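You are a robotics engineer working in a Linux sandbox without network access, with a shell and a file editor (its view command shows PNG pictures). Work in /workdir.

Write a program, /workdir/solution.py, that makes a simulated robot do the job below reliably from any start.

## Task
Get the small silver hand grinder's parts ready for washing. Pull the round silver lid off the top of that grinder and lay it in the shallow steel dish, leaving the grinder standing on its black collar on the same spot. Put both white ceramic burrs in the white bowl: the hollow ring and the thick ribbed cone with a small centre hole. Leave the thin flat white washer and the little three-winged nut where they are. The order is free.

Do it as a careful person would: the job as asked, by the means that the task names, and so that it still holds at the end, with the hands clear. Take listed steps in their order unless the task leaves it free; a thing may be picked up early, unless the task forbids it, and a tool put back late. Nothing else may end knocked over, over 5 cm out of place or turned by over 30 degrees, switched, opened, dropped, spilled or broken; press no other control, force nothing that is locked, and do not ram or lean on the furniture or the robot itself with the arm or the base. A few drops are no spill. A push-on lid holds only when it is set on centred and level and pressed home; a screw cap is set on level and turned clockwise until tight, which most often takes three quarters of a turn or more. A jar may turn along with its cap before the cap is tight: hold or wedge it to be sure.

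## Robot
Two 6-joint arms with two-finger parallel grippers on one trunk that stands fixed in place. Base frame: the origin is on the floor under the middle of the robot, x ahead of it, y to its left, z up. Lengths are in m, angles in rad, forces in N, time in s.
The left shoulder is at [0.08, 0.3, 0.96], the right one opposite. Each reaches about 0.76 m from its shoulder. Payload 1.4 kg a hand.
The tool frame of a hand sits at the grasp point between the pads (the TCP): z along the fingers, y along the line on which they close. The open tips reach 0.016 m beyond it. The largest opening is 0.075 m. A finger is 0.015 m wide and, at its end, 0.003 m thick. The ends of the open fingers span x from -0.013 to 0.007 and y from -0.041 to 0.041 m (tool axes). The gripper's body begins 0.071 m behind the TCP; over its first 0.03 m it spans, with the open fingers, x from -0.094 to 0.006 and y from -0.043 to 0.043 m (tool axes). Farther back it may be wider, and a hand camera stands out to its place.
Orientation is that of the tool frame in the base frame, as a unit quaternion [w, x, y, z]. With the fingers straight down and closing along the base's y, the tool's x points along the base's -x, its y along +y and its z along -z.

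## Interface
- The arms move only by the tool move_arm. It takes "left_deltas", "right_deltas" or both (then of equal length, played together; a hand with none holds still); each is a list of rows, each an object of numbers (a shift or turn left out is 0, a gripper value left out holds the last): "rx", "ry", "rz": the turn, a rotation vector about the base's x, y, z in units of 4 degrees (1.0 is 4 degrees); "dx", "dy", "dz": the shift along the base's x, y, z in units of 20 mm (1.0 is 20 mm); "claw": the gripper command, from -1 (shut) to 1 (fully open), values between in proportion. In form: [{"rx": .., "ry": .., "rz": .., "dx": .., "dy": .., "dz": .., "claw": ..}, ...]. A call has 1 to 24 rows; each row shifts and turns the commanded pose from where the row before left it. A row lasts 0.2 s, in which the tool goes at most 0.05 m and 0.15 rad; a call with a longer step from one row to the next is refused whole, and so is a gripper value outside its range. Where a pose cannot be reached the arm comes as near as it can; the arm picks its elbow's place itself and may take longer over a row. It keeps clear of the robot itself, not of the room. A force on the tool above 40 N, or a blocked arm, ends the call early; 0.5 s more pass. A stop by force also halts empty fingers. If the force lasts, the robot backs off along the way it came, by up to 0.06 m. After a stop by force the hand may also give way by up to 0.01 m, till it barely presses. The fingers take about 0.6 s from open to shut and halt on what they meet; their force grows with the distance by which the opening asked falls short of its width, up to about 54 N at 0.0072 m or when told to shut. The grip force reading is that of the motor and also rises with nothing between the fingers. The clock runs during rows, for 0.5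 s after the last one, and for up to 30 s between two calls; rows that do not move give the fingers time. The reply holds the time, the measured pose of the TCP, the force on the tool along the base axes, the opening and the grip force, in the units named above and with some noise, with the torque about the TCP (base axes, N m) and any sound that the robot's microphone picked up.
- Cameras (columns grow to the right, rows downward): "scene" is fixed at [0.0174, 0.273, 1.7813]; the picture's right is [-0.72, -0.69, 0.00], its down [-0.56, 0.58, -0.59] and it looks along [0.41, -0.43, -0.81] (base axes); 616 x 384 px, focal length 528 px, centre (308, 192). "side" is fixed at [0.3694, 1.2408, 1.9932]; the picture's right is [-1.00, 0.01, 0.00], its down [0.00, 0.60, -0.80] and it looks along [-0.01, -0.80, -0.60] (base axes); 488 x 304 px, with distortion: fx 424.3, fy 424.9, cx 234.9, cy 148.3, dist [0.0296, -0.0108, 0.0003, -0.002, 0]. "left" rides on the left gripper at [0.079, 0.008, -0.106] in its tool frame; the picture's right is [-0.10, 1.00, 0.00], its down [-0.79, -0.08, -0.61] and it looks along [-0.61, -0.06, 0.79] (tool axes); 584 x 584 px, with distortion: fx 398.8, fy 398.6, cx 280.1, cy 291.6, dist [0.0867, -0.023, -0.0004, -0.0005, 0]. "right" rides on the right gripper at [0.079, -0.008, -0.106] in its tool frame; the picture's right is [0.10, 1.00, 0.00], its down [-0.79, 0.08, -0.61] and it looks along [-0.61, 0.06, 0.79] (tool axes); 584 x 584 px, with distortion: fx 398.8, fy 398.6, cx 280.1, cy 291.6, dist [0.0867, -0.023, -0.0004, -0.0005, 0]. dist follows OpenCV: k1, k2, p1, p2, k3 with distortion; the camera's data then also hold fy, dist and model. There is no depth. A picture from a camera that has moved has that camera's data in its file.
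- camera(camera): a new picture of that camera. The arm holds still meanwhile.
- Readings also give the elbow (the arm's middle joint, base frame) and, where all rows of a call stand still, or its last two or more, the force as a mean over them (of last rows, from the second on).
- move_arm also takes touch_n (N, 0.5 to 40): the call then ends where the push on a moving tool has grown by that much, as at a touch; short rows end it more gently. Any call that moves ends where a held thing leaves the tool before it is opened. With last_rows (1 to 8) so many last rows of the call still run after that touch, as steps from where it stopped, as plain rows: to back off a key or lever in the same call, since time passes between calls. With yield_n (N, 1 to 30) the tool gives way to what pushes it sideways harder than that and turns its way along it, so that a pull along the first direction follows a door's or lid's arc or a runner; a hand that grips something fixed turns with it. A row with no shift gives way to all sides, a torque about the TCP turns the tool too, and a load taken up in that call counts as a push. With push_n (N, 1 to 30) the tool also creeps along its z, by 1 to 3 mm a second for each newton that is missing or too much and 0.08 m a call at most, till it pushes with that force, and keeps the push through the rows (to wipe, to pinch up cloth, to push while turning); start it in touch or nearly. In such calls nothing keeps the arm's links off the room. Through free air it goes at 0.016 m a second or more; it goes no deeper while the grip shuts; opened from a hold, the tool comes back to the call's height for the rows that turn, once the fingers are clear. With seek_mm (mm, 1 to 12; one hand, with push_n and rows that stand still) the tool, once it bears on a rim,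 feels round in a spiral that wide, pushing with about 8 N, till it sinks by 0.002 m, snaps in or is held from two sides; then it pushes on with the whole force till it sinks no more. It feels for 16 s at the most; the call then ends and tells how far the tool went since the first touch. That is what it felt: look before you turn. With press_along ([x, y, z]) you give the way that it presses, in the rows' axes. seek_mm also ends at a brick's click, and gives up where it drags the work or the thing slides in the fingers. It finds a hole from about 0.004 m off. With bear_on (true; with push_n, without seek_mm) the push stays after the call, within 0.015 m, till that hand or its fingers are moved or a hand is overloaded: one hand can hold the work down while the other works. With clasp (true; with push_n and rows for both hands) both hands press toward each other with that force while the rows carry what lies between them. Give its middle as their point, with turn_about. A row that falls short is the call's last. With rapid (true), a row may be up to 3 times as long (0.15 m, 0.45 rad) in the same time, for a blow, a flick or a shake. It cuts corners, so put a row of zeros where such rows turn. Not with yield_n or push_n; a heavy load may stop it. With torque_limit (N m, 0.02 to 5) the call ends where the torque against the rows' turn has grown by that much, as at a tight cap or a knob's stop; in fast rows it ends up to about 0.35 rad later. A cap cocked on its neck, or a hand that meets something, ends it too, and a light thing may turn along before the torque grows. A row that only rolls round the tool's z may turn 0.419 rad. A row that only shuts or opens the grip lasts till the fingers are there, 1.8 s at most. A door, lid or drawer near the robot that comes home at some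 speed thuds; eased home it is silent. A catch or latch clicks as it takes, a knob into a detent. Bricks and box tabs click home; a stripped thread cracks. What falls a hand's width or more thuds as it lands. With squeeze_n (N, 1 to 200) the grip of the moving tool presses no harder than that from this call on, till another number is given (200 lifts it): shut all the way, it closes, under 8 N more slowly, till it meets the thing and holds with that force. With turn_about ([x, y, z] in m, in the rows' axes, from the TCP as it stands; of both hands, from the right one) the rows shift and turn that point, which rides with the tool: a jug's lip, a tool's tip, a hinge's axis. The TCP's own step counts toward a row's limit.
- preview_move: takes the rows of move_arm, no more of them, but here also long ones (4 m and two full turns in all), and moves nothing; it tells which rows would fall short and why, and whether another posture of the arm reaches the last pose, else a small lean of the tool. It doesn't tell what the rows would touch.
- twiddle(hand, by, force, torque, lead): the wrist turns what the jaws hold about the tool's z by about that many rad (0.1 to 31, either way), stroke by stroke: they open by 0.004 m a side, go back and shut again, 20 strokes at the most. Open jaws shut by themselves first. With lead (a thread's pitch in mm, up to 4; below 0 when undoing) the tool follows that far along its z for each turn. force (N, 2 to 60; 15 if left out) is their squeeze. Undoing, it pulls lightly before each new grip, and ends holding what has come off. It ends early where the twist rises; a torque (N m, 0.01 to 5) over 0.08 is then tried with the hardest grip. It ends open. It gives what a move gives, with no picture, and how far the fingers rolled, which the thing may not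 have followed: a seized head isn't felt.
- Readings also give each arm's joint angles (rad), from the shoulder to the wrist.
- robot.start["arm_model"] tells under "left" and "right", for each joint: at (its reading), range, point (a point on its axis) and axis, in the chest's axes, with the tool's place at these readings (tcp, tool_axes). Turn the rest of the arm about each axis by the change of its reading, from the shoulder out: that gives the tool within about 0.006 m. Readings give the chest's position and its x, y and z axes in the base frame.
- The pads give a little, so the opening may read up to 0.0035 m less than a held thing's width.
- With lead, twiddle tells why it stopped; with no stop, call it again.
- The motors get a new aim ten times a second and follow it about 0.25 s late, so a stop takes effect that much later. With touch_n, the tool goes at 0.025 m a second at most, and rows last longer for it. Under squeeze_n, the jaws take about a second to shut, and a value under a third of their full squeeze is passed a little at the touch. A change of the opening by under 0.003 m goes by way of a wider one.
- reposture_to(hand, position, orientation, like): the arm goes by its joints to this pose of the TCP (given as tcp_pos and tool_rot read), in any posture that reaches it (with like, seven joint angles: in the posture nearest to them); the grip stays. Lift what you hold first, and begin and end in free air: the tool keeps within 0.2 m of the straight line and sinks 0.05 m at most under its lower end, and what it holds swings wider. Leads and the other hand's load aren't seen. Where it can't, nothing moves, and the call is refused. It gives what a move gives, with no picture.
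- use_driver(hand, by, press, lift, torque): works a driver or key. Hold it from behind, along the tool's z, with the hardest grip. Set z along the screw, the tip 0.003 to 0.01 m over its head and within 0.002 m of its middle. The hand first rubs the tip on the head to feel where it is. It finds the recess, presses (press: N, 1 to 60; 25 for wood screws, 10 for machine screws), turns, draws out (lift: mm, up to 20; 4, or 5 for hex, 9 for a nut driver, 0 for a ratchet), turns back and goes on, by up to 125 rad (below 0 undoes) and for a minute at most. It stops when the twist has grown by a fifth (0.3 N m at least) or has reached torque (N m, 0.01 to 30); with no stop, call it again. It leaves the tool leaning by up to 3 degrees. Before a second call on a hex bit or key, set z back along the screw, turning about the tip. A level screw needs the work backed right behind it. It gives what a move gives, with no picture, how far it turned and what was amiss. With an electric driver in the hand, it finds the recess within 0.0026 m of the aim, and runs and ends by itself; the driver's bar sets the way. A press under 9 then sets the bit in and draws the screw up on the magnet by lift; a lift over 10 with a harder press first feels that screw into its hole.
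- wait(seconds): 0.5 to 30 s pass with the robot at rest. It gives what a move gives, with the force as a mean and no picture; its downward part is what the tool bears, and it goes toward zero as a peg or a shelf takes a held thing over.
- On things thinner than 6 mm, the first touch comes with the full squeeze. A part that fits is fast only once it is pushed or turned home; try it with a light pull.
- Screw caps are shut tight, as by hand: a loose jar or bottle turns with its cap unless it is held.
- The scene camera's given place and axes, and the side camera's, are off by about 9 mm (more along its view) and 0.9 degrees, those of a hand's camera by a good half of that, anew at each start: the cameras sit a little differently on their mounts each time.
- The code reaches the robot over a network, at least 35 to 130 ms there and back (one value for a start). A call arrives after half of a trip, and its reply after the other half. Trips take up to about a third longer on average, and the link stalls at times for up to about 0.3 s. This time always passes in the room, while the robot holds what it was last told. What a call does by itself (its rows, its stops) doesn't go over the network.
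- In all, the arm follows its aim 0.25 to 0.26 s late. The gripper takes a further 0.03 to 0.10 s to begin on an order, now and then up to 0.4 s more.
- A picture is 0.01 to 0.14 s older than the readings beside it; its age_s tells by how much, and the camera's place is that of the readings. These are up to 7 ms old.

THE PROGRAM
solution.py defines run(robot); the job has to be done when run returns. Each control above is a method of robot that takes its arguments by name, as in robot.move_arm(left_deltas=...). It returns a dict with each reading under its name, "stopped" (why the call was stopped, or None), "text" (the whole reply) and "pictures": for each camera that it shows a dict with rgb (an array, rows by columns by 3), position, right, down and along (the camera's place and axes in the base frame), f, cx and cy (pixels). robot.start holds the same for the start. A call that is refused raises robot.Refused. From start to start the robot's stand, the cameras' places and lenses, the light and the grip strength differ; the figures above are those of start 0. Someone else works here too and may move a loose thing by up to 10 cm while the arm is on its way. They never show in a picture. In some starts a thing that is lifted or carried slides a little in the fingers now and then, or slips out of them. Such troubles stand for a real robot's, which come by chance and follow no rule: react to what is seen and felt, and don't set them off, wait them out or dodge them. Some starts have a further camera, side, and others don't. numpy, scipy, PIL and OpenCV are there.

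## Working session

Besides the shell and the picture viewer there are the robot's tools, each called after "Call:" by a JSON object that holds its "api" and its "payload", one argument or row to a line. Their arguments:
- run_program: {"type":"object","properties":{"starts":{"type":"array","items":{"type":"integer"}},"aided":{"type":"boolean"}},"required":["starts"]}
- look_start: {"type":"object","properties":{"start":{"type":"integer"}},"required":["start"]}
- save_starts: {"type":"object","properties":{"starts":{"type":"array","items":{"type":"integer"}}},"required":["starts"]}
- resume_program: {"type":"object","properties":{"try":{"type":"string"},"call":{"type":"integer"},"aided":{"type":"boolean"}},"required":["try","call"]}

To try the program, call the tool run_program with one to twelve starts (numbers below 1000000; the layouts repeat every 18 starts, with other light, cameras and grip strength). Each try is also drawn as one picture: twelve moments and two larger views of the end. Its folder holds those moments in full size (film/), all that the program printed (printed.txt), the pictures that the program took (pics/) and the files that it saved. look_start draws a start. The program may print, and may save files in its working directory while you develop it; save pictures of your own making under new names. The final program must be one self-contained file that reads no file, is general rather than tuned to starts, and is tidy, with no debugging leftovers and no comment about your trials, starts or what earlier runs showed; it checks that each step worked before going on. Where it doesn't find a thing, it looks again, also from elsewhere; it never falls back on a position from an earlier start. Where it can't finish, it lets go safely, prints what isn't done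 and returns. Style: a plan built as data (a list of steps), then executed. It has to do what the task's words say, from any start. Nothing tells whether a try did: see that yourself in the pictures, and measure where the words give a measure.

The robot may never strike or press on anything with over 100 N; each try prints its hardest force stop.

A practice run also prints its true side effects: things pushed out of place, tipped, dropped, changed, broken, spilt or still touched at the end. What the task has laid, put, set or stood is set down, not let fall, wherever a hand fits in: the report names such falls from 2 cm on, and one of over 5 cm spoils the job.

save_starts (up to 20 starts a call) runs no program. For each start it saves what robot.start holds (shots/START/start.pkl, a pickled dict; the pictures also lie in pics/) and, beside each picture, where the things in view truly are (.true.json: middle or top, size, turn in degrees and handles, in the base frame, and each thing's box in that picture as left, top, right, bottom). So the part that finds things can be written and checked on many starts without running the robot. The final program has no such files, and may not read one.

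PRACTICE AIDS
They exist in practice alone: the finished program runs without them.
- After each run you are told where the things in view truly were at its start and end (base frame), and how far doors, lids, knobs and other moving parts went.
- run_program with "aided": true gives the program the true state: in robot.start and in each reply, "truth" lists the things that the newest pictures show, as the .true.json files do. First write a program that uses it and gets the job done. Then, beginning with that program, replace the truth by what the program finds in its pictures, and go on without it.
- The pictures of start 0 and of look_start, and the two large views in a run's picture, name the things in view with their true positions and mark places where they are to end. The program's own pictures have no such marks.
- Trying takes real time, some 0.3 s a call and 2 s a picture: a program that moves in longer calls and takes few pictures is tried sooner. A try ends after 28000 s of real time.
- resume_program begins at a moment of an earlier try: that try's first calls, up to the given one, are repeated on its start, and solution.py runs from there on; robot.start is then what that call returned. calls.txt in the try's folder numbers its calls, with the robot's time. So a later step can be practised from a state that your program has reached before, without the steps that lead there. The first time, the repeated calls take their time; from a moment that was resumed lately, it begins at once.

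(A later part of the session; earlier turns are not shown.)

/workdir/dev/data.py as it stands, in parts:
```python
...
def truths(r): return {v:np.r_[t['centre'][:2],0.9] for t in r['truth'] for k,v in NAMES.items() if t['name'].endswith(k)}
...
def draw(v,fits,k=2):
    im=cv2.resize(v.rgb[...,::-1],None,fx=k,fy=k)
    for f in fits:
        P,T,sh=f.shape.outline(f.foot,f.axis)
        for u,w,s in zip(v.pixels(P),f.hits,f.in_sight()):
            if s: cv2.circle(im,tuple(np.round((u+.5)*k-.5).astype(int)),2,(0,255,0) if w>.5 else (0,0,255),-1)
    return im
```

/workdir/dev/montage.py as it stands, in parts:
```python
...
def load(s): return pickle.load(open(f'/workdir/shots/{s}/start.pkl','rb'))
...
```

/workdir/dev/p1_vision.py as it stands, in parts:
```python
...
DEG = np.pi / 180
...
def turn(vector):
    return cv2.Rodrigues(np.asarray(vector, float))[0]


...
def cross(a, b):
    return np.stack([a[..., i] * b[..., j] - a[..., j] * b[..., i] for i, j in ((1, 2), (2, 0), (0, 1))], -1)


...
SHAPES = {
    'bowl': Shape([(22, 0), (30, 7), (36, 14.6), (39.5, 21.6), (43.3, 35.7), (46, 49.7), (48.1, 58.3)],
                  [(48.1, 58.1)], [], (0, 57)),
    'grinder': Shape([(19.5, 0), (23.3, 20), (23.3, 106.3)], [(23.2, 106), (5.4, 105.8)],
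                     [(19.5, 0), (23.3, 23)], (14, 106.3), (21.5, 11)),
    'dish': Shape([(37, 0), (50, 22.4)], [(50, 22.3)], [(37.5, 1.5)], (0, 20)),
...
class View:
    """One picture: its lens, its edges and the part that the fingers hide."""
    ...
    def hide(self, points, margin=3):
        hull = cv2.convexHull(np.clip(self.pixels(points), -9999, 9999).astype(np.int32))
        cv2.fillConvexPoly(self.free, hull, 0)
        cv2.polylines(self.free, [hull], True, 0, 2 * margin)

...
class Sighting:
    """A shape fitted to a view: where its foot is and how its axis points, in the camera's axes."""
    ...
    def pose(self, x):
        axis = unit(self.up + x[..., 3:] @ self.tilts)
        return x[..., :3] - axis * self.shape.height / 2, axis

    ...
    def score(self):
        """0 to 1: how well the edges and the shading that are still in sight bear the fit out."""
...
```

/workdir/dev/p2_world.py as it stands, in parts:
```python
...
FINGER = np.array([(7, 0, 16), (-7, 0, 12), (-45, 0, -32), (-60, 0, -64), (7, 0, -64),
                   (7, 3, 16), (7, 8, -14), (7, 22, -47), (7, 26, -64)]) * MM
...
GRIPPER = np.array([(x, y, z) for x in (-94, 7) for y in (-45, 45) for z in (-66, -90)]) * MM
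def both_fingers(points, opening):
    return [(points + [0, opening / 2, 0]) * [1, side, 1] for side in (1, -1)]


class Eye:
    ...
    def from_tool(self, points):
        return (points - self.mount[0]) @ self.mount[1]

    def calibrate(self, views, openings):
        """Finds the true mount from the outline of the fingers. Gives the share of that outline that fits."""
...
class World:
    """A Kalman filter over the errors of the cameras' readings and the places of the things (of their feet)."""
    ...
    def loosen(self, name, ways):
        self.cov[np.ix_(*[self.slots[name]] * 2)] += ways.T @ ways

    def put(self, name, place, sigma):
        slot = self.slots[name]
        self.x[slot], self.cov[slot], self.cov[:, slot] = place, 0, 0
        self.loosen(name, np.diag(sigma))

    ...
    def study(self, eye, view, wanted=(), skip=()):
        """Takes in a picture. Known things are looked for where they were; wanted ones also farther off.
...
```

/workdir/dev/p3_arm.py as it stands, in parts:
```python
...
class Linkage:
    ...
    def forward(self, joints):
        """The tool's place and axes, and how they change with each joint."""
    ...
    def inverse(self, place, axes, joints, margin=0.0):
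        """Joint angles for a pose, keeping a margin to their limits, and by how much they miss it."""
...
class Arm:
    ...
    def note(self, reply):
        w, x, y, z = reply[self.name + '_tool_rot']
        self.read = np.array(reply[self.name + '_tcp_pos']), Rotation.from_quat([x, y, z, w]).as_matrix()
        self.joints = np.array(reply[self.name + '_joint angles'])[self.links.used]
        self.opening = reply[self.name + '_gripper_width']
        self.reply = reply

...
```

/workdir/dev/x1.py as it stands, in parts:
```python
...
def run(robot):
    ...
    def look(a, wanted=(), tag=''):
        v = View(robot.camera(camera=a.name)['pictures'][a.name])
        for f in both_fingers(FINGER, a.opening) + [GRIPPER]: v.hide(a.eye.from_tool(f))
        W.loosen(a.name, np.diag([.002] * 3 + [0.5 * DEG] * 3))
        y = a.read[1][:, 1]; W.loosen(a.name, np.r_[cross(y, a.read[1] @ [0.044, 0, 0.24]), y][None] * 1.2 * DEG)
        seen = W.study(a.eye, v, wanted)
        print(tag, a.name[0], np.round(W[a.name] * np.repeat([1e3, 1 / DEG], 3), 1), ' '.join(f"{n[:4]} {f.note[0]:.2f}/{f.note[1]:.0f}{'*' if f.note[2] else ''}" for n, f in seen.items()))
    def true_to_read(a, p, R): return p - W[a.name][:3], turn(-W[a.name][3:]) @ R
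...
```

```bash
cd /workdir/dev && cat > a1.py <<'E'
import sys,pickle
from p3_arm import *
np.set_printoptions(precision=1,suppress=True,linewidth=220,formatter={'float':lambda x:'%6.1f'%x})
log=pickle.load(open(f'/workdir/runs/{sys.argv[1]}/log.pkl','rb'))
class R: start=log[0][2]
a=Arm(R,sys.argv[2]);pq=a.joints
for n,kw,r in log[1:]:
    if n=='move_arm' and a.name+'_deltas' in kw or n=='wait':
        p,Q=a.aim
        for row in kw.get(a.name+'_deltas',[]):
            p=p+0.02*np.array([row.get(k,0) for k in ('dx','dy','dz')]);Q=turn(4*DEG*np.array([row.get(k,0) for k in ('rx','ry','rz')]))@Q
        d=p-a.aim[0];a.aim=p,Q;a.note(r)
        f,F,J=a.links.forward(a.joints)
        qc,e=a.links.inverse(p+f-a.read[0],Q@a.read[1].T@F,a.joints)
        print(np.clip(d*1e3,-99,99),'|',(a.read[0]-p)*1e3,'| lag',(qc-a.joints)*1e3,'| dq',np.clip((a.joints-pq)*1e3,-99,99),'F',np.array(r[a.name+'_wrist_force']), 'fk',np.linalg.norm(f-a.read[0]).round(4));pq=a.joints
E
python3 a1.py 004_start1 left | cut -c1-190
```

```text
[   0.0    0.0   99.0] | [   1.4    0.0   -4.1] | lag [   1.0  -12.2   -5.4    5.2    2.3    2.8] | dq [   0.0  -99.0  -99.0   99.0    3.0    0.0] F [  -3.9    1.3   -4.7] fk 0.0003
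[  52.6  -70.2   70.0] | [  -2.7    2.7   -1.1] | lag [   3.3    8.9  -11.9   -2.0   -9.0   -7.9] | dq [  99.0   33.0  -99.0  -28.0  -99.0  -99.0] F [  -3.7    1.3   -4.1] fk 0.0002
[   0.0    0.0    0.0] | [  -2.2    2.4   -1.0] | lag [   6.3    6.2   -8.9   -2.9   -1.8   -6.5] | dq [  -1.0    3.0   -3.0    0.0   -5.0    2.0] F [  -2.6    0.4   -3.5] fk 0.0004
[   0.0    0.0    0.0] | [  -2.5    1.3   -0.8] | lag [   0.8    6.5   -8.4   -3.1   -5.1   -6.8] | dq [   5.0    0.0    0.0    0.0    4.0   -2.0] F [  -4.2    0.1   -2.9] fk 0.0002
[  99.0  -99.0  -20.0] | [ -77.3   52.8    0.3] | lag [  40.3   25.0  158.9 -325.5   15.7   27.0] | dq [  99.0   99.0  -99.0   -6.0   40.0   99.0] F [  -1.4    1.4   -1.1] fk 0.0003
[   0.0    0.0  -99.0] | [ -77.5   52.1   -0.1] | lag [  39.3  365.5 -552.7   86.6   16.7   22.8] | dq [   2.0  -99.0   99.0  -99.0    2.0    2.0] F [   5.6   -2.3    2.6] fk 0.0004
[   4.0    0.0    0.0] | [ -79.5   52.8    2.0] | lag [  38.5  392.5 -596.0  109.0   13.2   21.6] | dq [  -3.0    0.0   -7.0   -2.0   -2.0    0.0] F [  -7.3    1.8   -3.0] fk 0.0005
[   4.0    0.0    0.0] | [ -79.0   51.5    9.5] | lag [  36.4  423.8 -634.3  137.5   11.7   18.4] | dq [   0.0    2.0  -23.0    0.0    2.0    0.0] F [  -1.7    1.0   -0.6] fk 0.0005
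[   4.0    0.0    0.0] | [ -78.6   50.8    8.1] | lag [  35.5  440.6 -678.3  162.8   11.2   18.0] | dq [  -2.0   21.0  -28.0    9.0   -2.0   -2.0] F [  -7.7    1.6   -3.5] fk 0.0008
[   4.0    0.0    0.0] | [ -77.9   51.2    8.4] | lag [  36.3  466.4 -734.0  194.5    8.8   17.6] | dq [  -4.0   18.0  -24.0    7.0    0.0   -2.0] F [  -6.7    1.9   -3.8] fk 0.0005
[  -4.0    0.0    0.0] | [ -75.5   50.9    5.9] | lag [  37.4  423.2 -658.8  156.2    9.9   17.9] | dq [   2.0    0.0    7.0    0.0    0.0    2.0] F [   3.6   -1.4    2.0] fk 0.0006
[  -4.0    0.0    0.0] | [ -76.4   51.7   -1.7] | lag [  38.0  391.2 -618.6  128.4   10.9   21.7] | dq [   2.0   -4.0   26.0   -4.0    0.0    0.0] F [   9.3   -3.4    1.8] fk 0.0003
[  -4.0    0.0    0.0] | [ -76.5   52.4   -0.2] | lag [  39.9  376.3 -579.2  104.0   14.2   22.2] | dq [   2.0  -19.0   23.0   -5.0    2.0    0.0] F [   7.4   -2.6    2.0] fk 0.0002
[  -4.0    0.0    0.0] | [ -76.3   53.5   -1.2] | lag [  41.6  363.7 -554.7   89.9   13.8   24.2] | dq [   0.0  -14.0   24.0   -9.0    0.0    0.0] F [   4.3   -1.1    2.0] fk 0.0006
[  -4.0    0.0    0.0] | [ -76.0   53.4   -0.4] | lag [  42.2  352.7 -527.2   75.3   16.7   25.5] | dq [   3.0  -18.0   24.0   -7.0    0.0    0.0] F [   5.8   -0.8    1.9] fk 0.0001
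[  -4.0    0.0    0.0] | [ -76.4   54.2   -0.3] | lag [  43.5  347.2 -511.6   65.4   18.6   28.6] | dq [   2.0  -19.0   27.0   -8.0    0.0    2.0] F [   8.6   -3.5    2.4] fk 0.0005
[  -4.0    0.0    0.0] | [ -76.5   53.4   -0.5] | lag [  41.8  338.8 -493.5   56.0   17.6   27.2] | dq [   3.0  -14.0   22.0   -7.0    1.0    2.0] F [   9.5   -2.4    2.5] fk 0.0005
[  -4.0    0.0    0.0] | [ -76.7   53.2    0.5] | lag [  42.4  333.0 -474.6   43.1   22.8   27.8] | dq [   4.0  -17.0   19.0   -5.0    2.0    1.0] F [   7.4   -2.9    2.3] fk 0.0006
[   8.0    0.0    0.0] | [ -78.8   52.8    9.3] | lag [  39.6  375.5 -525.3   75.1   18.0   23.8] | dq [  -4.0    2.0  -26.0    1.0   -2.0    0.0] F [  -4.9    1.4   -2.4] fk 0.0004
[   8.0    0.0    0.0] | [ -79.1   51.2    6.5] | lag [  36.1  391.8 -575.8  107.0   15.4   20.9] | dq [  -1.0   35.0  -40.0    7.0   -1.0   -1.0] F [  -6.4    2.5   -3.6] fk 0.0006
[   0.0    4.0    0.0] | [ -77.4   51.7    7.0] | lag [  38.3  382.7 -558.1   99.7   10.3   18.5] | dq [ -11.0    0.0   -2.0    2.0    0.0   -4.0] F [  -5.2    1.8   -2.5] fk 0.0005
[   0.0    4.0    0.0] | [ -76.2   51.5    7.1] | lag [  39.6  372.7 -539.5   90.8    8.8   20.6] | dq [  -9.0    0.0    0.0    0.0   -4.0   -5.0] F [   0.5   -1.4    0.9] fk 0.0007
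[   0.0    4.0    0.0] | [ -75.4   50.1    6.8] | lag [  39.1  363.3 -524.3   85.1   10.0   19.8] | dq [  -5.0    0.0    2.0    0.0   -5.0   -5.0] F [   2.4   -1.7    0.8] fk 0.0004
[   0.0    4.0    0.0] | [ -76.6   50.4    2.4] | lag [  39.9  351.4 -513.9   73.6    8.6   21.1] | dq [  -9.0   -2.0   14.0    0.0   -5.0   -7.0] F [   4.6   -2.0    1.6] fk 0.0002
[   0.0   -4.0    0.0] | [ -77.1   53.2    2.2] | lag [  45.1  362.7 -535.7   84.4   15.1   26.3] | dq [   2.0    2.0    0.0    0.0    0.0    0.0] F [   1.3   -0.4   -1.4] fk 0.0009
[   0.0   -4.0    0.0] | [ -78.4   53.6    2.1] | lag [  44.3  370.8 -549.4   87.9   18.5   28.2] | dq [   9.0    0.0   -2.0    0.0    1.0    3.0] F [  -2.0    1.5   -2.5] fk 0.0005
[   0.0   -4.0    0.0] | [ -77.9   53.0    5.4] | lag [  42.9  379.6 -556.5   95.0   20.2   28.7] | dq [   7.0    0.0   -8.0    2.0    2.0    5.0] F [  -4.7    0.9   -2.3] fk 0.0009
[   0.0   -4.0    0.0] | [ -78.0   53.6    7.4] | lag [  42.2  393.9 -577.4  108.4   19.3   26.2] | dq [   9.0    0.0   -7.0    0.0    5.0    6.0] F [  -4.1    3.5   -1.0] fk 0.0004
[   0.0   -4.0    0.0] | [ -78.8   52.9    7.0] | lag [  39.6  399.7 -590.2  113.6   21.4   26.7] | dq [  10.0    5.0   -7.0    1.0    6.0    7.0] F [  -4.9    2.0   -2.1] fk 0.0004
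[   0.0   -4.0    0.0] | [ -78.0   53.2    8.1] | lag [  38.7  403.6 -596.2  117.8   18.5   24.6] | dq [   7.0    7.0  -11.0    2.0    7.0    7.0] F [  -4.4    2.4   -2.2] fk 0.0006
[   0.0   -4.0    0.0] | [ -77.4   53.1    8.3] | lag [  37.3  410.7 -611.9  128.8   17.1   21.3] | dq [   9.0    7.0  -12.0    4.0    3.0    7.0] F [  -5.4    3.4   -1.9] fk 0.0005
[   0.0   -4.0    0.0] | [ -77.8   53.3    8.6] | lag [  36.0  419.4 -627.7  136.1   16.7   19.9] | dq [   8.0    3.0   -7.0    0.0    7.0    7.0] F [  -2.6    2.0   -2.2] fk 0.0007
[   0.0    8.0    0.0] | [ -76.2   49.2    8.4] | lag [  30.8  390.9 -576.2  112.8    9.1   13.3] | dq [ -10.0    0.0    2.0    0.0   -3.0   -4.0] F [   1.1   -1.8   -0.1] fk 0.0007
[   0.0    8.0    0.0] | [ -76.4   50.4    2.8] | lag [  34.5  369.7 -552.5   94.7    7.2   15.2] | dq [ -17.0    0.0   15.0    0.0   -6.0  -10.0] F [   4.9   -1.8    1.4] fk 0.0005
[   0.0    0.0    4.0] | [ -77.4   51.5   -1.8] | lag [  35.3  378.9 -585.5  114.0    5.9   16.0] | dq [   0.0    0.0    0.0    7.0   -1.0   -2.0] F [  -0.9    0.9   -2.6] fk 0.0005
[   0.0    0.0    4.0] | [ -77.6   52.0   -2.1] | lag [  37.2  381.5 -590.4  112.5    9.4   16.9] | dq [  -2.0    0.0  -15.0   19.0    0.0   -2.0] F [  -6.5    2.5   -4.5] fk 0.0006
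[   0.0    0.0    4.0] | [ -77.7   51.9   -2.1] | lag [  36.1  396.9 -620.6  131.0    6.3   16.7] | dq [   0.0    0.0  -16.0   14.0    0.0    2.0] F [  -6.3    1.8   -4.4] fk 0.0003
[   0.0    0.0    4.0] | [ -77.1   51.4    0.7] | lag [  35.2  403.6 -623.5  131.6    5.7   16.3] | dq [   2.0   -2.0  -21.0   16.0    0.0    0.0] F [   1.7   -0.4   -1.8] fk 0.0005
[   0.0    0.0   -4.0] | [ -76.5   51.5    4.4] | lag [  36.1  394.7 -593.3  112.7    6.3   17.5] | dq [  -2.0    0.0    0.0   -2.0    0.0    0.0] F [   3.4   -0.2    1.7] fk 0.0006
[   0.0    0.0   -4.0] | [ -77.5   51.8    3.1] | lag [  36.1  385.7 -578.6  100.7    6.7   17.2] | dq [   0.0    0.0   18.0  -12.0    0.0   -2.0] F [   3.8   -1.3    1.1] fk 0.0007
[   0.0    0.0   -4.0] | [ -77.7   52.2    2.6] | lag [  37.5  374.8 -558.4   87.2    9.7   17.1] | dq [   0.0    0.0   17.0  -14.0    0.0    0.0] F [   2.1   -1.6    2.1] fk 0.0005
[   0.0    0.0   -4.0] | [ -77.5   51.7    2.3] | lag [  36.0  369.9 -551.2   86.6    6.5   16.6] | dq [   0.0    0.0   16.0  -18.0    0.0    0.0] F [   3.3   -1.0    1.7] fk 0.001
[   0.0    0.0   -4.0] | [ -77.8   52.3    1.4] | lag [  37.5  366.5 -548.3   85.4    9.7   17.1] | dq [   0.0    2.0   17.0  -16.0    0.0    0.0] F [  -0.4   -1.9    0.4] fk 0.0005
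[   0.0    0.0   -4.0] | [ -78.4   52.2    0.7] | lag [  36.3  360.5 -538.7   79.2    6.9   16.5] | dq [   0.0    0.0   19.0  -17.0    0.0    0.0] F [  -0.3   -1.1   -0.7] fk 0.0004
[   0.0    0.0   -4.0] | [ -77.7   51.8    2.1] | lag [  36.0  356.0 -526.5   75.8    6.5   16.7] | dq [   0.0   -2.0   14.0  -16.0    0.0    0.0] F [   4.9   -1.7    1.6] fk 0.0006
[   0.0    0.0   -4.0] | [ -77.9   52.4    2.2] | lag [  37.7  352.3 -518.4   69.8    9.8   17.2] | dq [   0.0    0.0   14.0  -14.0    0.0    0.0] F [   4.2   -1.8    0.6] fk 0.0008
[   0.0    0.0    8.0] | [ -78.3   52.4   -2.2] | lag [  37.4  362.9 -555.4   96.1    9.6   17.0] | dq [   0.0    0.0  -14.0   16.0    0.0    0.0] F [  -2.2   -0.1   -3.0] fk 0.0005
[   0.0    0.0    8.0] | [ -77.8   52.5   -2.8] | lag [  37.9  371.0 -572.8  105.4   10.0   17.4] | dq [   0.0    0.0  -29.0   30.0    0.0    0.0] F [  -5.7    1.5   -3.9] fk 0.0005
[   4.1   -6.9  -13.8] | [ -76.4   53.8    7.3] | lag [  41.3  377.1 -551.4   97.1   19.4   19.2] | dq [  10.0    2.0   29.0  -65.0   15.0    9.0] F [   1.5    0.6    2.4] fk 0.0003
[  -0.9   13.8   15.1] | [ -76.3   50.2   -0.3] | lag [  38.1  339.8 -498.1   62.7    8.5   24.0] | dq [ -35.0  -24.0   11.0    9.0  -56.0   -7.0] F [   9.1   -3.2    1.8] fk 0.0007
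[   7.5  -20.9    5.6] | [ -77.5   53.9   11.8] | lag [  41.2  454.6 -688.5  170.9   21.7   19.8] | dq [  32.0   35.0  -99.0   52.0   16.0    7.0] F [  -7.5    2.5   -2.9] fk 0.0009
[ -16.7   11.7  -21.0] | [ -77.6   52.8   -3.2] | lag [  38.6  331.8 -494.7   55.9   20.9   11.3] | dq [  17.0  -25.0   99.0  -49.0   79.0  -11.0] F [   9.2   -2.7    1.7] fk 0.0008
[   9.5   -1.2   29.1] | [ -77.3   51.6    4.0] | lag [  34.8  396.1 -592.8  113.7    5.6   24.8] | dq [ -24.0    0.0  -99.0   72.0  -67.0   14.0] F [  -2.7    0.7   -4.7] fk 0.0006
[   2.2    0.2  -25.9] | [ -77.1   52.5   13.0] | lag [  40.1  410.8 -601.6  120.4   18.9   11.1] | dq [   5.0   33.0    1.0   -7.0   27.0   -1.0] F [   1.9   -0.6    2.9] fk 0.0005
[  -6.1   15.0   24.0] | [ -75.4   52.2   -1.6] | lag [  41.7  349.9 -521.2   76.1   17.9    7.0] | dq [  -2.0  -48.0   40.0    0.0   66.0   -4.0] F [   7.6   -2.9    1.2] fk 0.0002
[   3.3  -16.5  -16.3] | [ -76.7   54.3    7.6] | lag [  40.3  452.0 -707.1  182.7   11.6   24.8] | dq [   2.0   62.0  -80.0   52.0  -53.0   63.0] F [ -11.8    4.7   -4.3] fk 0.0004
[   0.0    0.0    0.0] | [ -76.4   54.2    7.7] | lag [  40.4  447.7 -698.6  176.8   11.3   23.0] | dq [   0.0    2.0   -5.0    4.0    0.0    0.0] F [  -5.8    1.6   -1.1] fk 0.0005
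[  -2.8    4.9   99.0] | [ -77.1   52.7   13.3] | lag [  37.6   83.7   85.9 -270.0    5.1   14.3] | dq [  -5.0   99.0  -99.0   99.0  -24.0  -63.0] F [  -5.2    2.0   -1.7] fk 0.0005
[ -99.0   99.0   20.0] | [ -60.3   41.0    3.1] | lag [ 118.1  172.2 -121.0 -119.1   20.9   98.6] | dq [ -99.0  -99.0   99.0   99.0  -78.0  -99.0] F [   1.8   -0.1    3.5] fk 0.0003
[   0.0    0.0    0.0] | [ -61.6   41.3    2.3] | lag [ 118.7  174.9 -126.1 -120.8   20.5   99.7] | dq [  -2.0   -2.0    6.0    0.0    0.0   -2.0] F [   0.7   -0.7    0.3] fk 0.0004
```

```bash
cd /workdir/dev && python3 - <<'E'
import pickle
log=pickle.load(open('/workdir/runs/004_start1/log.pkl','rb'))
for i in (13,14,15): print(log[i][0],len(log[i][1].get('left_deltas',[])),log[i][2]['text'][:330].replace('\n',' | '),[k for k in log[i][2] if not k.startswith(('left_','right_'))])
E
python3 a1.py 004_start0 right | cut -c1-180 | awk 'NR<=20 || NR>=34'
```

```text
camera 0 taken ['stopped', 'text', 'taken', 'truth', 'pictures']
camera 0 taken ['stopped', 'text', 'taken', 'truth', 'pictures']
move_arm 11 time_s: 27.5 | left_tcp_pos: [0.5344, 0.1131, 1.1003] | left_tool_rot: [0.323, 0.263, 0.906, -0.081] | left_wrist_force: [-1.4, 1.4, -1.1] | left_moment: [0.0, -0.06, -0.08] | left_gripper_width: 0.075 | left_gripper_force: 0.1 | left_joint angles: [0.354, 0.794, 0.0, 0.276, 1.401, 1.461, -0.173] | left_elbow: [0.255, 0.228, 1.145] | left hand ou ['stopped', 'text', 'time_s', 'left hand out of reach, approached as far as the arm can', "left joints allow a turn about the tool's z of", 'chest position', 'chest axes', 'truth', 'pictures']
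[   0.0    0.0   15.9] | [   0.6   -0.1   -0.9] | lag [  -4.9   -6.6    2.1   -1.5   -6.0   -4.2] | dq [ -63.0  -92.0   10.0  -40.0  -99.0  -54.0] F [   3.1    0.0    3.1] fk 0.000
[  99.0   99.0   70.0] | [  -1.7   -2.3    1.6] | lag [   9.0    4.5    2.7   -7.9    6.8    7.3] | dq [  99.0   68.0  -99.0  -75.0  -54.0   99.0] F [   3.2   -0.3    3.8] fk 0.000
[   0.0    0.0    0.0] | [  -1.5   -2.2    1.6] | lag [   8.8    3.7    3.5   -7.8    6.7    7.1] | dq [  -2.0    0.0    0.0    0.0   -2.0    0.0] F [  -1.3    0.6   -0.9] fk 0.000
[   0.0    0.0    0.0] | [  -1.5   -2.3    1.6] | lag [   9.2    3.7    3.5   -7.9    6.8    7.5] | dq [   0.0    0.0    0.0    0.0    0.0    0.0] F [  -1.3   -0.4   -1.1] fk 0.000
[   0.0    0.0    0.0] | [  -1.1   -1.6    2.0] | lag [   6.9    2.8    5.6   -7.1    6.3    7.2] | dq [   2.0    2.0   -3.0    0.0    0.0    0.0] F [  -1.2    0.6   -0.9] fk 0.000
[  99.0   99.0  -20.0] | [   2.8   -4.2    9.2] | lag [  12.0   39.8  -41.9   46.3    8.1   13.7] | dq [  99.0   99.0  -99.0   59.0   99.0   99.0] F [  -3.5   -2.0   -2.9] fk 0.000
[   0.0    0.0  -44.1] | [  -4.7   -8.9    1.3] | lag [  13.8   43.5  -62.6   18.3    8.5   13.5] | dq [  -2.0  -99.0   99.0  -99.0   -2.0    0.0] F [   8.6    2.6    6.1] fk 0.000
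[   4.0    0.0    0.0] | [  -8.8   -9.2   -1.6] | lag [   9.8   62.8 -103.3   33.0    6.1   11.7] | dq [   0.0    0.0    9.0   -3.0    0.0    0.0] F [  -3.8   -1.9   -3.6] fk 0.000
[   4.0    0.0    0.0] | [  -7.2   -7.6    3.4] | lag [   8.9   71.0 -104.1   44.9    7.3    9.4] | dq [  -3.0   16.0  -40.0    5.0    0.0   -2.0] F [  -7.0   -2.8   -4.1] fk 0.000
[   4.0    0.0    0.0] | [  -8.1   -6.3    1.9] | lag [   4.8   71.8 -111.7   47.2    3.4    4.0] | dq [   0.0   22.0  -28.0   10.0    0.0    0.0] F [  -5.7   -3.1   -4.9] fk 0.000
[   4.0    0.0    0.0] | [  -8.1   -6.6    2.8] | lag [   4.6   76.5 -118.0   50.2    1.1    4.4] | dq [  -5.0   19.0  -37.0   14.0    0.0   -3.0] F [ -10.6   -4.3   -7.8] fk 0.000
[  -4.0    0.0    0.0] | [  -6.4   -7.1   -3.0] | lag [   7.3   49.1  -89.5   30.2    2.7    7.7] | dq [   2.0    0.0   17.0    0.0    0.0    2.0] F [   6.6    3.8    5.2] fk 0.000
[  -4.0    0.0    0.0] | [  -5.9   -7.7   -6.4] | lag [   9.8   41.2  -87.3   27.7    6.0   10.7] | dq [   1.0  -12.0   32.0   -8.0    0.0    0.0] F [   7.3    3.5    4.4] fk 0.000
[  -4.0    0.0    0.0] | [  -5.0   -8.4   -4.7] | lag [  12.0   36.0  -71.6   19.5    7.0   13.2] | dq [   2.0  -19.0   23.0   -9.0    0.0    0.0] F [   5.2    2.8    4.1] fk 0.000
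[  -4.0    0.0    0.0] | [  -5.1   -9.1   -4.9] | lag [  13.4   37.1  -73.2   20.0    8.3   16.3] | dq [   3.0  -21.0   34.0  -11.0    2.0    1.0] F [   5.8    2.2    3.1] fk 0.000
[  -4.0    0.0    0.0] | [  -5.8   -7.8   -4.6] | lag [  11.6   36.3  -70.1   18.5   11.6   15.4] | dq [   7.0  -19.0   30.0  -10.0    0.0    6.0] F [   6.6    2.2    4.3] fk 0.000
[  -4.0    0.0    0.0] | [  -5.2   -7.9   -5.2] | lag [  12.5   33.8  -68.1   19.1   11.6   14.3] | dq [   4.0  -18.0   30.0  -12.0    2.0    3.0] F [   6.0    2.2    4.0] fk 0.000
[  -4.0    0.0    0.0] | [  -5.9   -7.8   -4.6] | lag [  11.5   34.6  -66.0   16.3   11.2   13.4] | dq [   5.0  -20.0   28.0   -9.0    3.0    5.0] F [   5.3    1.9    3.1] fk 0.000
[  -4.0    0.0    0.0] | [  -5.3   -7.9   -4.6] | lag [  12.5   31.2  -60.2   13.9   11.7   14.2] | dq [   2.0  -16.0   24.0   -9.0    0.0    2.0] F [   5.1    1.7    2.1] fk 0.000
[   8.0    0.0    0.0] | [  -7.9   -7.0    4.5] | lag [   7.3   66.1  -86.8   35.5    7.8    8.2] | dq [  -2.0    5.0  -35.0    4.0    0.0    0.0] F [  -7.6   -3.6   -4.7] fk 0.000
[   0.0    8.0    0.0] | [  -6.5  -11.1   -2.0] | lag [  16.4   57.7  -95.9   34.5    8.3   15.7] | dq [   7.0    2.0  -12.0   -1.0    2.0    5.0] F [  -3.6   -1.9   -3.6] fk 0.000
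[   0.0    8.0    0.0] | [  -7.0   -8.2    2.1] | lag [  11.4   66.7  -98.9   42.3   12.0   14.6] | dq [  21.0   12.0  -30.0    5.0    5.0   14.0] F [  -4.9   -3.7   -3.6] fk 0.000
[   0.0    0.0    4.0] | [  -6.8   -8.2    1.3] | lag [  11.8   66.7 -102.5   44.0   12.6   14.8] | dq [   0.0    9.0  -29.0   19.0    0.0    0.0] F [  -5.1   -2.6   -3.7] fk 0.000
[   0.0    0.0    4.0] | [  -6.7   -8.3    1.4] | lag [  11.9   71.8 -112.1   50.4   12.3   15.0] | dq [   0.0    9.0  -32.0   23.0    0.0    0.0] F [  -6.6   -3.9   -6.0] fk 0.000
[   0.0    0.0    4.0] | [  -6.5   -8.2    1.7] | lag [  11.9   72.6 -113.4   50.9   12.3   15.0] | dq [   0.0   12.0  -36.0   24.0    0.0    0.0] F [  -4.1   -2.4   -3.1] fk 0.000
[   0.0    0.0    4.0] | [  -7.1   -8.9    2.1] | lag [  12.8   80.5 -126.0   55.5   12.7   15.8] | dq [  -2.0    9.0  -33.0   24.0    0.0    0.0] F [  -5.5   -3.2   -4.6] fk 0.000
[   0.0    0.0   -4.0] | [  -7.4   -8.7   -0.3] | lag [  11.5   64.4 -104.4   37.6   10.1   12.7] | dq [   2.0    0.0   22.0  -10.0    0.0    0.0] F [   4.5    1.2    2.5] fk 0.000
[   0.0    0.0   -4.0] | [  -6.5   -8.4   -3.9] | lag [  11.9   47.9  -88.3   27.0   10.8   14.0] | dq [   0.0    0.0   30.0  -21.0    0.0    0.0] F [   8.3    3.6    5.2] fk 0.000
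[   0.0    0.0   -4.0] | [  -6.4   -7.9   -5.5] | lag [  11.3   41.9  -83.5   24.4   11.3   13.3] | dq [   0.0   -5.0   31.0  -21.0    0.0    0.0] F [   6.6    3.3    3.5] fk 0.000
[   0.0    0.0   -4.0] | [  -6.2   -7.9   -4.9] | lag [  11.5   37.5  -73.3   18.6   11.4   13.4] | dq [   0.0   -9.0   28.0  -19.0    0.0    0.0] F [   6.4    2.1    3.3] fk 0.000
[   0.0    0.0   -4.0] | [  -6.3   -7.9   -5.6] | lag [  11.4   38.1  -76.7   21.4   11.4   13.4] | dq [   0.0   -5.0   28.0  -21.0    0.0    0.0] F [   6.0    1.7    3.1] fk 0.000
[   0.0    0.0   -4.0] | [  -6.1   -7.5   -5.1] | lag [  10.6   36.3  -71.8   20.2   10.5   12.8] | dq [   0.0   -9.0   28.0  -23.0    0.0    0.0] F [   8.2    3.5    3.3] fk 0.000
[   0.0    0.0   -4.0] | [  -5.9   -7.8   -5.6] | lag [  11.6   33.1  -67.9   17.6   11.5   13.5] | dq [   0.0   -4.0   25.0  -17.0    0.0    0.0] F [   5.8    1.7    2.8] fk 0.000
[   0.0    0.0   -4.0] | [  -5.5   -7.3   -4.9] | lag [  11.0   27.9  -56.6   11.5   11.2   13.0] | dq [   0.0   -5.0   19.0  -18.0    0.0    0.0] F [   4.6    2.7    2.9] fk 0.000
[   0.0    0.0    8.0] | [  -5.6   -7.5   -4.7] | lag [  11.2   44.6  -85.8   34.4   11.2   13.7] | dq [   0.0    0.0  -30.0   21.0    0.0    0.0] F [  -2.3   -2.3   -4.6] fk 0.000
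[   0.0    0.0    8.0] | [  -6.9   -7.9    3.6] | lag [  10.7   65.3  -91.3   38.1   10.7   12.2] | dq [   0.0    0.0  -61.0   44.0    0.0    0.0] F [  -6.3   -4.6   -4.8] fk 0.000
[ -12.5   10.0    8.6] | [  -7.1   -8.7    1.3] | lag [  10.9   72.8 -112.8   48.0   10.3   12.0] | dq [  47.0   12.0  -54.0   66.0   46.0    4.0] F [  -7.0   -5.0   -5.8] fk 0.000
[   7.6  -20.5  -10.1] | [  -5.6   -7.2   -4.9] | lag [   8.7   26.8  -52.4    9.3    4.9   16.1] | dq [ -59.0  -94.0   99.0  -99.0  -37.0    3.0] F [   7.7    3.5    4.4] fk 0.000
[   2.1    1.4  -10.8] | [  -8.2   -7.7    4.5] | lag [   7.9   66.5  -86.4   34.0    5.7    7.6] | dq [   5.0   40.0  -66.0   61.0    4.0   -7.0] F [  -2.9   -2.8   -2.7] fk 0.000
[  -6.2   22.3    8.2] | [  -6.4   -7.8    2.3] | lag [  10.0   65.5  -97.8   41.5   10.1    7.4] | dq [  68.0   82.0  -99.0   99.0   66.0    4.0] F [  -7.0   -4.7   -5.6] fk 0.000
[   7.2    0.4    4.0] | [  -7.1   -6.4    3.2] | lag [   2.9   78.0 -121.4   53.5   -2.2   11.1] | dq [ -36.0   67.0  -99.0   74.0  -75.0   76.0] F [  -9.3   -5.6   -5.8] fk 0.000
[  15.3  -14.8    7.7] | [  -6.7   -5.2   -7.1] | lag [   3.2   42.1  -91.7   31.1   -1.4    0.9] | dq [ -54.0  -35.0   85.0  -95.0  -53.0  -43.0] F [   9.8    4.1    6.0] fk 0.000
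[ -16.0    8.2   -1.4] | [  -3.2   -6.8   -4.3] | lag [  10.8   52.5 -103.9   52.6    4.3    2.1] | dq [  31.0  -21.0   21.0   16.0   11.0  -47.0] F [   6.3    3.0    3.4] fk 0.000
[  15.4    7.0  -20.9] | [  -5.0   -8.2   -3.9] | lag [  12.3   37.8  -71.3   23.2    9.3   10.6] | dq [   0.0  -14.0   99.0  -99.0   19.0   59.0] F [  10.3    4.3    5.4] fk 0.000
[   0.0    0.0    0.0] | [  -5.4   -7.7   -4.5] | lag [  11.8   37.4  -72.5   23.3   12.0   11.4] | dq [   0.0    0.0    1.0   -2.0    0.0    0.0] F [   5.3    2.8    3.1] fk 0.000
[ -12.8  -14.0   58.6] | [  -6.8   -6.5   -0.8] | lag [   8.0  144.3 -273.6   97.9    7.8    1.8] | dq [   2.0   99.0  -99.0   99.0   21.0  -37.0] F [  -6.7   -3.7   -5.4] fk 0.000
[ -99.0  -99.0   20.0] | [  -3.6   -7.1   -1.6] | lag [  22.1   27.8  -36.5   12.6    6.7   18.0] | dq [ -99.0  -99.0   99.0  -45.0  -99.0  -99.0] F [   4.5    1.9    3.7] fk 0.000
```

```bash
cd /workdir/dev && cat > a2.py <<'E'
import sys,pickle
from p3_arm import *
from data import truths
np.set_printoptions(precision=1,suppress=True,linewidth=220,formatter={'float':lambda x:'%5.1f'%x})
log=pickle.load(open(f'/workdir/runs/{sys.argv[1]}/log.pkl','rb'))
class R: start=log[0][2]
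a=Arm(R,sys.argv[2]);pq=a.joints;W=World([a.eye]);vs=[];ws=[];k=0
sg=np.zeros(6)
for n,kw,r in log[1:]:
    if n=='move_arm':
        a.note(r);d=a.joints-pq;sg=np.where(np.abs(d)>0.004,np.sign(d),sg);pq=np.where(np.abs(d)>0.004,a.joints,pq)
    if n=='camera' and kw['camera']==a.name:
        v=View(r['pictures'][a.name]);k+=1
        if k<=2:
            vs.append(v);ws.append(a.opening)
            if k==2:a.eye.calibrate(vs,ws)
            continue
        for f in both_fingers(FINGER, a.opening) + [GRIPPER]: v.hide(a.eye.from_tool(f))
        for nm,p in truths(r).items():
            if nm in('ring','cone','grinder','washer'): W.put(nm,p,[0.0004]*3);W.known.add(nm)
        W.loosen(a.name, np.diag([.001] * 3 + [0.3 * DEG] * 3))
        y = a.read[1][:, 1]; W.loosen(a.name, np.r_[cross(y, a.read[1] @ [0.044, 0, 0.24]), y][None] * 1.5 * DEG)
        seen=W.study(a.eye,v)
        e=W[a.name]
        print(a.read[0]*1e3,''.join('+' if s>0 else '-' for s in sg),e[:3]*1e3,a.read[1].T@e[3:]/DEG,' '.join(f"{n[:4]} {f.note[0]:.2f}/{f.note[1]:.0f}" for n, f in seen.items()))
E
python3 a2.py 004_start0 left > /tmp/o1 & python3 a2.py 004_start1 right > /tmp/o2; wait; cat /tmp/o1; echo; cat /tmp/o2
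```

```text
[357.1 232.0 1118.6] ++---- [  4.0  -5.1   8.9] [  0.0  -5.2   0.9] ring 0.87/4 cone 0.86/1
[443.1 145.7 969.0] +-+-++ [ -2.6 -10.0   8.3] [ -1.1  -5.3   1.3] cone 0.90/5 ring 0.82/2 wash 0.76/2
[452.2 146.9 972.4] -+-++- [ -2.9 -10.0   8.8] [ -0.6  -5.3   1.2] cone 0.89/2 ring 0.87/1 wash 0.77/1
[455.9 146.8 971.6] -++++- [ -2.9  -9.6   8.8] [ -0.5  -5.3   1.2] cone 0.89/1 ring 0.83/0 wash 0.76/0
[447.8 148.3 968.4] +-+-+- [ -2.3  -8.0   8.8] [ -0.6  -5.2   1.0] cone 0.90/4 ring 0.85/1 wash 0.72/0
[439.2 148.9 968.5] +-+-+- [ -1.9  -7.9   8.7] [ -0.5  -5.4   0.9] ring 0.80/0 wash 0.78/1 cone 0.72/11
[430.1 147.6 968.4] +-+-++ [ -2.2  -8.1   8.7] [ -0.3  -5.3   0.9] cone 0.89/2 wash 0.73/1 ring 0.63/2
[430.6 147.0 971.3] -+-+++ [ -2.8  -9.1   8.8] [ -0.0  -5.3   1.0] cone 0.89/2 ring 0.81/1 wash 0.74/1
[438.7 145.1 970.3] -+-+++ [ -2.8  -9.6   8.8] [  0.0  -5.3   1.1] cone 0.90/1 ring 0.85/0 wash 0.77/0
[443.7 157.1 970.5] -+-+-- [ -2.2  -9.0   8.9] [ -0.1  -5.4   1.0] ring 0.88/1 cone 0.84/1 wash 0.73/1
[443.8 158.7 970.3] ++-+-- [ -1.8  -7.7   9.0] [ -0.3  -5.3   0.9] ring 0.91/2 cone 0.90/3 wash 0.76/1
[441.0 151.7 970.3] ++-+-+ [ -1.9  -7.4   9.1] [ -0.3  -5.3   0.9] cone 0.90/1 ring 0.86/0 wash 0.76/1
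[441.1 143.3 972.2] ++-+++ [ -2.3  -7.7   9.0] [ -0.2  -5.2   0.9] cone 0.90/1 ring 0.80/0 wash 0.79/0
[440.8 134.7 971.9] ++-+++ [ -2.5  -8.2   9.0] [ -0.1  -5.3   0.9] cone 0.91/1 ring 0.86/0 wash 0.72/1
[442.5 134.9 971.8] -++++- [ -3.0  -9.7   9.1] [  0.1  -5.3   1.0] cone 0.90/3 ring 0.82/1 wash 0.80/1
[443.4 144.1 968.2] -+++-- [ -3.0  -9.4   9.0] [  0.0  -5.2   1.0] cone 0.90/2 ring 0.81/0 wash 0.77/1
[441.2 145.0 967.4] -+++-- [ -3.1  -9.3   8.7] [ -0.0  -5.2   1.0] cone 0.92/1 ring 0.83/0 wash 0.71/1
[440.2 145.6 970.9] ---+-- [ -3.0  -9.2   8.7] [ -0.0  -5.1   1.0] cone 0.87/1 ring 0.82/0 wash 0.74/1
[441.4 145.7 976.4] ---+-- [ -2.9  -9.5   8.9] [ -0.1  -5.2   1.0] cone 0.90/1 ring 0.81/0 wash 0.76/0
[440.7 146.0 979.5] ---+-- [ -2.9  -9.5   8.8] [ -0.1  -5.2   1.0] cone 0.91/1 ring 0.80/0 wash 0.71/0
[441.3 145.2 980.9] ------ [ -2.6  -9.2   9.0] [ -0.2  -5.2   1.0] cone 0.92/1 ring 0.81/0 wash 0.74/0
[441.2 145.9 977.6] --+--- [ -2.9  -9.3   9.0] [ -0.1  -5.2   1.0] cone 0.89/1 ring 0.81/0 wash 0.78/0
[441.0 145.7 973.5] --+--- [ -2.6  -9.4   8.8] [ -0.1  -5.2   1.0] cone 0.87/1 ring 0.79/0 wash 0.78/0
[441.4 145.9 970.4] --+--- [ -2.7  -9.6   9.0] [ -0.0  -5.2   1.0] cone 0.86/1 ring 0.82/0 wash 0.74/1
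[441.5 145.9 966.7] --+--- [ -2.6  -9.6   9.1] [ -0.0  -5.2   1.0] cone 0.90/1 ring 0.81/0 wash 0.75/1
[441.5 146.1 963.6] --+--- [ -2.9  -9.4   9.0] [ -0.0  -5.2   1.0] cone 0.90/1 ring 0.83/0 wash 0.80/1
[442.1 145.7 960.3] --+--- [ -3.0  -9.3   9.1] [ -0.1  -5.2   1.0] cone 0.89/1 ring 0.81/0 wash 0.76/1
[441.8 146.4 956.8] --+--- [ -2.8  -9.3   9.1] [ -0.1  -5.2   1.0] cone 0.91/1 ring 0.81/0 wash 0.70/1
[440.0 146.8 958.0] ---+-- [ -3.0  -9.0   9.0] [ -0.1  -5.2   1.0] cone 0.90/1 ring 0.79/0 wash 0.62/1
[441.4 145.9 965.7] ---+-- [ -2.9  -8.9   8.9] [ -0.2  -5.2   1.0] cone 0.89/1 ring 0.79/0 wash 0.65/1
[446.8 139.3 963.0] +-+-++ [ -2.5  -8.2   9.3] [ -0.2  -5.2   0.8] cone 0.90/2 ring 0.83/0 wash 0.81/1
[447.2 151.6 968.3] --++-- [ -2.4  -8.7   9.8] [ -0.0  -5.3   1.1] cone 0.88/2 ring 0.84/0 wash 0.69/1
[451.7 133.5 981.8] ++-+++ [ -2.6  -8.2   9.9] [ -0.2  -5.2   1.1] cone 0.91/1 ring 0.82/0 wash 0.79/1
[435.7 144.9 953.6] +-+-++ [ -3.4  -7.9   9.2] [ -0.2  -5.0   0.7] cone 0.89/1 ring 0.83/1 wash 0.69/1
[444.6 143.8 981.8] ---+-+ [ -2.9  -9.2   9.5] [  0.1  -5.2   1.0] cone 0.90/2 ring 0.80/1 wash 0.73/0
[449.1 144.6 966.2] +++-++ [ -2.5  -8.1   9.2] [ -0.1  -5.2   0.7] cone 0.89/3 ring 0.83/0 wash 0.75/1
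[444.4 157.2 981.3] +-++++ [ -2.1  -8.2   9.5] [ -0.0  -5.3   0.4] cone 0.90/1 ring 0.84/0 wash 0.72/0
[443.2 143.3 968.9] ++-+-+ [ -2.6  -7.9   8.9] [  0.2  -5.1   0.9] cone 0.90/1 ring 0.87/1 wash 0.78/1

[357.4 -231.9 1119.6] ++---- [  1.2   1.9   3.2] [  0.7   0.7  -3.4] cone 0.70/2 grin 0.61/1
[574.7 -99.9 1041.6] +-+-++ [  6.4   0.2  -4.1] [ -0.3   0.5  -4.6] grin 0.75/2 ring 0.50/3
[577.4 -99.6 1049.3] +---++ [  5.9   0.8  -3.3] [ -0.2   0.4  -4.5] grin 0.73/1 ring 0.37/0
[584.0 -98.5 1053.7] ++-+++ [  4.7   1.9  -2.8] [ -0.1   0.5  -4.4] grin 0.58/2
[586.0 -98.1 1049.4] ++++++ [  4.7   1.9  -2.8] [ -0.1   0.5  -4.4] 
[577.7 -99.2 1043.4] +-+-++ [  4.7   0.9  -2.9] [  0.3   0.7  -4.3] grin 0.72/1 ring 0.44/0
[570.6 -100.9 1043.0] +-+-++ [  4.3   0.4  -2.7] [  0.4   0.8  -4.2] ring 0.59/0 grin 0.55/1
[562.9 -100.3 1043.3] +-+-++ [  4.6   0.5  -2.5] [  0.4   0.6  -4.3] ring 0.75/0
[563.0 -99.1 1054.1] ++-+++ [  4.3   1.4  -2.0] [  0.2   0.5  -4.3] grin 0.76/1 ring 0.71/0
[571.6 -98.2 1052.7] ++-+++ [  3.5   2.3  -2.0] [  0.2   0.6  -4.3] grin 0.74/1 ring 0.60/0
[573.0 -88.8 1053.2] ++-+++ [  4.4   1.0  -1.9] [  0.4   0.5  -4.3] grin 0.73/3 ring 0.61/0
[573.7 -86.7 1053.8] ++-+++ [  4.0   1.1  -2.0] [  0.3   0.5  -4.3] ring 0.63/0
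[574.1 -94.3 1046.4] -+++-- [  3.1   2.0  -2.3] [  0.3   0.6  -4.4] grin 0.78/1 ring 0.60/0
[573.4 -101.6 1042.8] --+--- [  2.4   2.2  -2.2] [  0.4   0.9  -4.2] ring 0.52/0 grin 0.52/1
[573.5 -109.7 1043.0] --+--- [  2.8   2.6  -2.1] [  0.5   0.8  -4.2] grin 0.70/0 ring 0.37/1
[572.6 -110.5 1042.5] +-+-++ [  4.0   1.0  -1.9] [  0.7   0.7  -4.2] grin 0.70/4 ring 0.35/0
[572.6 -100.7 1053.7] +---++ [  4.0   0.8  -1.8] [  0.6   0.7  -4.2] grin 0.72/0 ring 0.45/0
[573.1 -100.5 1057.9] ++-+++ [  4.2   0.5  -1.6] [  0.6   0.6  -4.2] grin 0.70/0 ring 0.46/0
[573.3 -100.6 1061.3] ++-+++ [  4.0   0.6  -1.6] [  0.5   0.7  -4.2] grin 0.73/0 ring 0.46/0
[572.9 -100.3 1064.8] ++-+++ [  4.1   0.4  -1.6] [  0.6   0.6  -4.2] grin 0.72/0 ring 0.46/0
[573.3 -100.5 1070.9] ++-+++ [  4.0   0.3  -1.6] [  0.5   0.6  -4.2] grin 0.70/0 cone 0.55/0 ring 0.42/0
[573.1 -100.5 1063.9] +++-++ [  3.8   0.3  -1.6] [  0.5   0.6  -4.2] ring 0.46/0
[572.9 -100.3 1053.6] +++-++ [  3.6   0.0  -2.0] [  0.6   0.7  -4.2] grin 0.72/0 ring 0.50/0
[573.8 -100.3 1047.9] +++-++ [  2.4   0.4  -2.3] [  0.7   1.0  -3.8] ring 0.52/0 grin 0.42/3
[573.9 -100.0 1042.9] +-+-++ [  3.2   0.4  -1.8] [  0.7   0.8  -4.0] grin 0.79/0 ring 0.52/0
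[573.7 -100.0 1038.9] +-+-++ [  3.5   0.4  -2.1] [  0.7   0.8  -4.0] grin 0.78/0 ring 0.50/2
[573.7 -99.9 1034.8] +-+-++ [  2.9   0.2  -2.1] [  0.6   0.9  -4.0] ring 0.50/3
[574.3 -99.7 1031.0] +-+-++ [  3.3   0.1  -1.9] [  0.7   0.8  -4.2] grin 0.79/0 ring 0.49/1
[573.6 -100.3 1027.9] +-+-++ [  2.1   0.8  -0.2] [  1.0   0.8  -4.2] ring 0.45/0 grin 0.39/6
[573.8 -100.2 1035.5] +--+++ [  2.2   0.4  -0.7] [  0.9   0.8  -4.2] grin 0.74/0 ring 0.48/3
[573.3 -100.3 1049.3] +--+++ [  2.8   0.6  -0.7] [  0.8   0.7  -4.2] grin 0.69/0 ring 0.50/0
[561.9 -89.9 1053.6] +--++- [  2.5   0.7  -1.4] [  0.7   0.7  -4.2] ring 0.80/0 grin 0.72/0
[570.3 -109.2 1041.6] --+--+ [  2.0   1.5  -1.6] [  0.5   0.8  -4.2] grin 0.67/1
[570.2 -109.0 1044.2] -+-+-- [  2.1   1.4  -0.9] [  0.5   0.9  -4.1] grin 0.46/1
[564.0 -87.4 1049.2] ++-++- [  2.7   1.3  -0.8] [  0.6   0.8  -4.1] ring 0.78/0 grin 0.68/0
[570.3 -85.5 1054.3] -+-+-+ [  1.6   1.9  -1.4] [  0.7   0.9  -4.0] ring 0.74/1 cone 0.54/1 grin 0.53/1
[586.8 -101.1 1048.8] --+--- [  2.0   1.6  -1.9] [  0.5   0.9  -4.1] grin 0.66/1
[574.7 -93.6 1050.1] +-++-- [  3.5   0.7  -2.1] [  0.8   0.7  -4.1] ring 0.78/2 grin 0.76/1
[587.4 -87.4 1028.6] +-+-++ [  3.5   0.7  -2.1] [  0.7   0.6  -4.1] 
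```

```bash
cd /workdir/dev && cat > a3.py <<'E'
import sys,pickle
from p3_arm import *
from data import truths,draw
log=pickle.load(open(f'/workdir/runs/{sys.argv[1]}/log.pkl','rb'))
class R: start=log[0][2]
a=Arm(R,sys.argv[2]);W=World([a.eye]);vs=[];ws=[];k=0;ims=[]
for n,kw,r in log[1:]:
    if n=='move_arm': a.note(r)
    if n=='camera' and kw['camera']==a.name:
        v=View(r['pictures'][a.name]);k+=1
        if k<=2:
            vs.append(v);ws.append(a.opening)
            if k==2:a.eye.calibrate(vs,ws)
            continue
        if k not in (3,4,7,10,29,31): continue
        for f in both_fingers(FINGER, a.opening) + [GRIPPER]: v.hide(a.eye.from_tool(f))
        for nm,p in truths(r).items():
            if nm in('ring','cone','grinder','washer'): W.put(nm,p,[0.0004]*3);W.known.add(nm)
        W.loosen(a.name, np.diag([.001] * 3 + [0.3 * DEG] * 3))
        pl,ax=a.eye.pose(v,W[a.name])
        f=Sighting(v,SHAPES['grinder'],(W['grinder']-pl)@ax,ax[2]);print(f.score())
        ims.append(draw(v,[f],2)[::-1,::-1][300:1168,250:900])
        seen=W.study(a.eye,v)
cv2.imwrite('z.png',cv2.resize(np.vstack([np.hstack(ims[:3]),np.hstack(ims[3:])]),None,fx=.65,fy=.65,interpolation=cv2.INTER_AREA))
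E
python3 a3.py 004_start1 right
```

```text
0.23644999086470536
0.3273882177122111
0.694522680105244
0.7245911927511062
0.7759538422422407
0.7079067319816426
```

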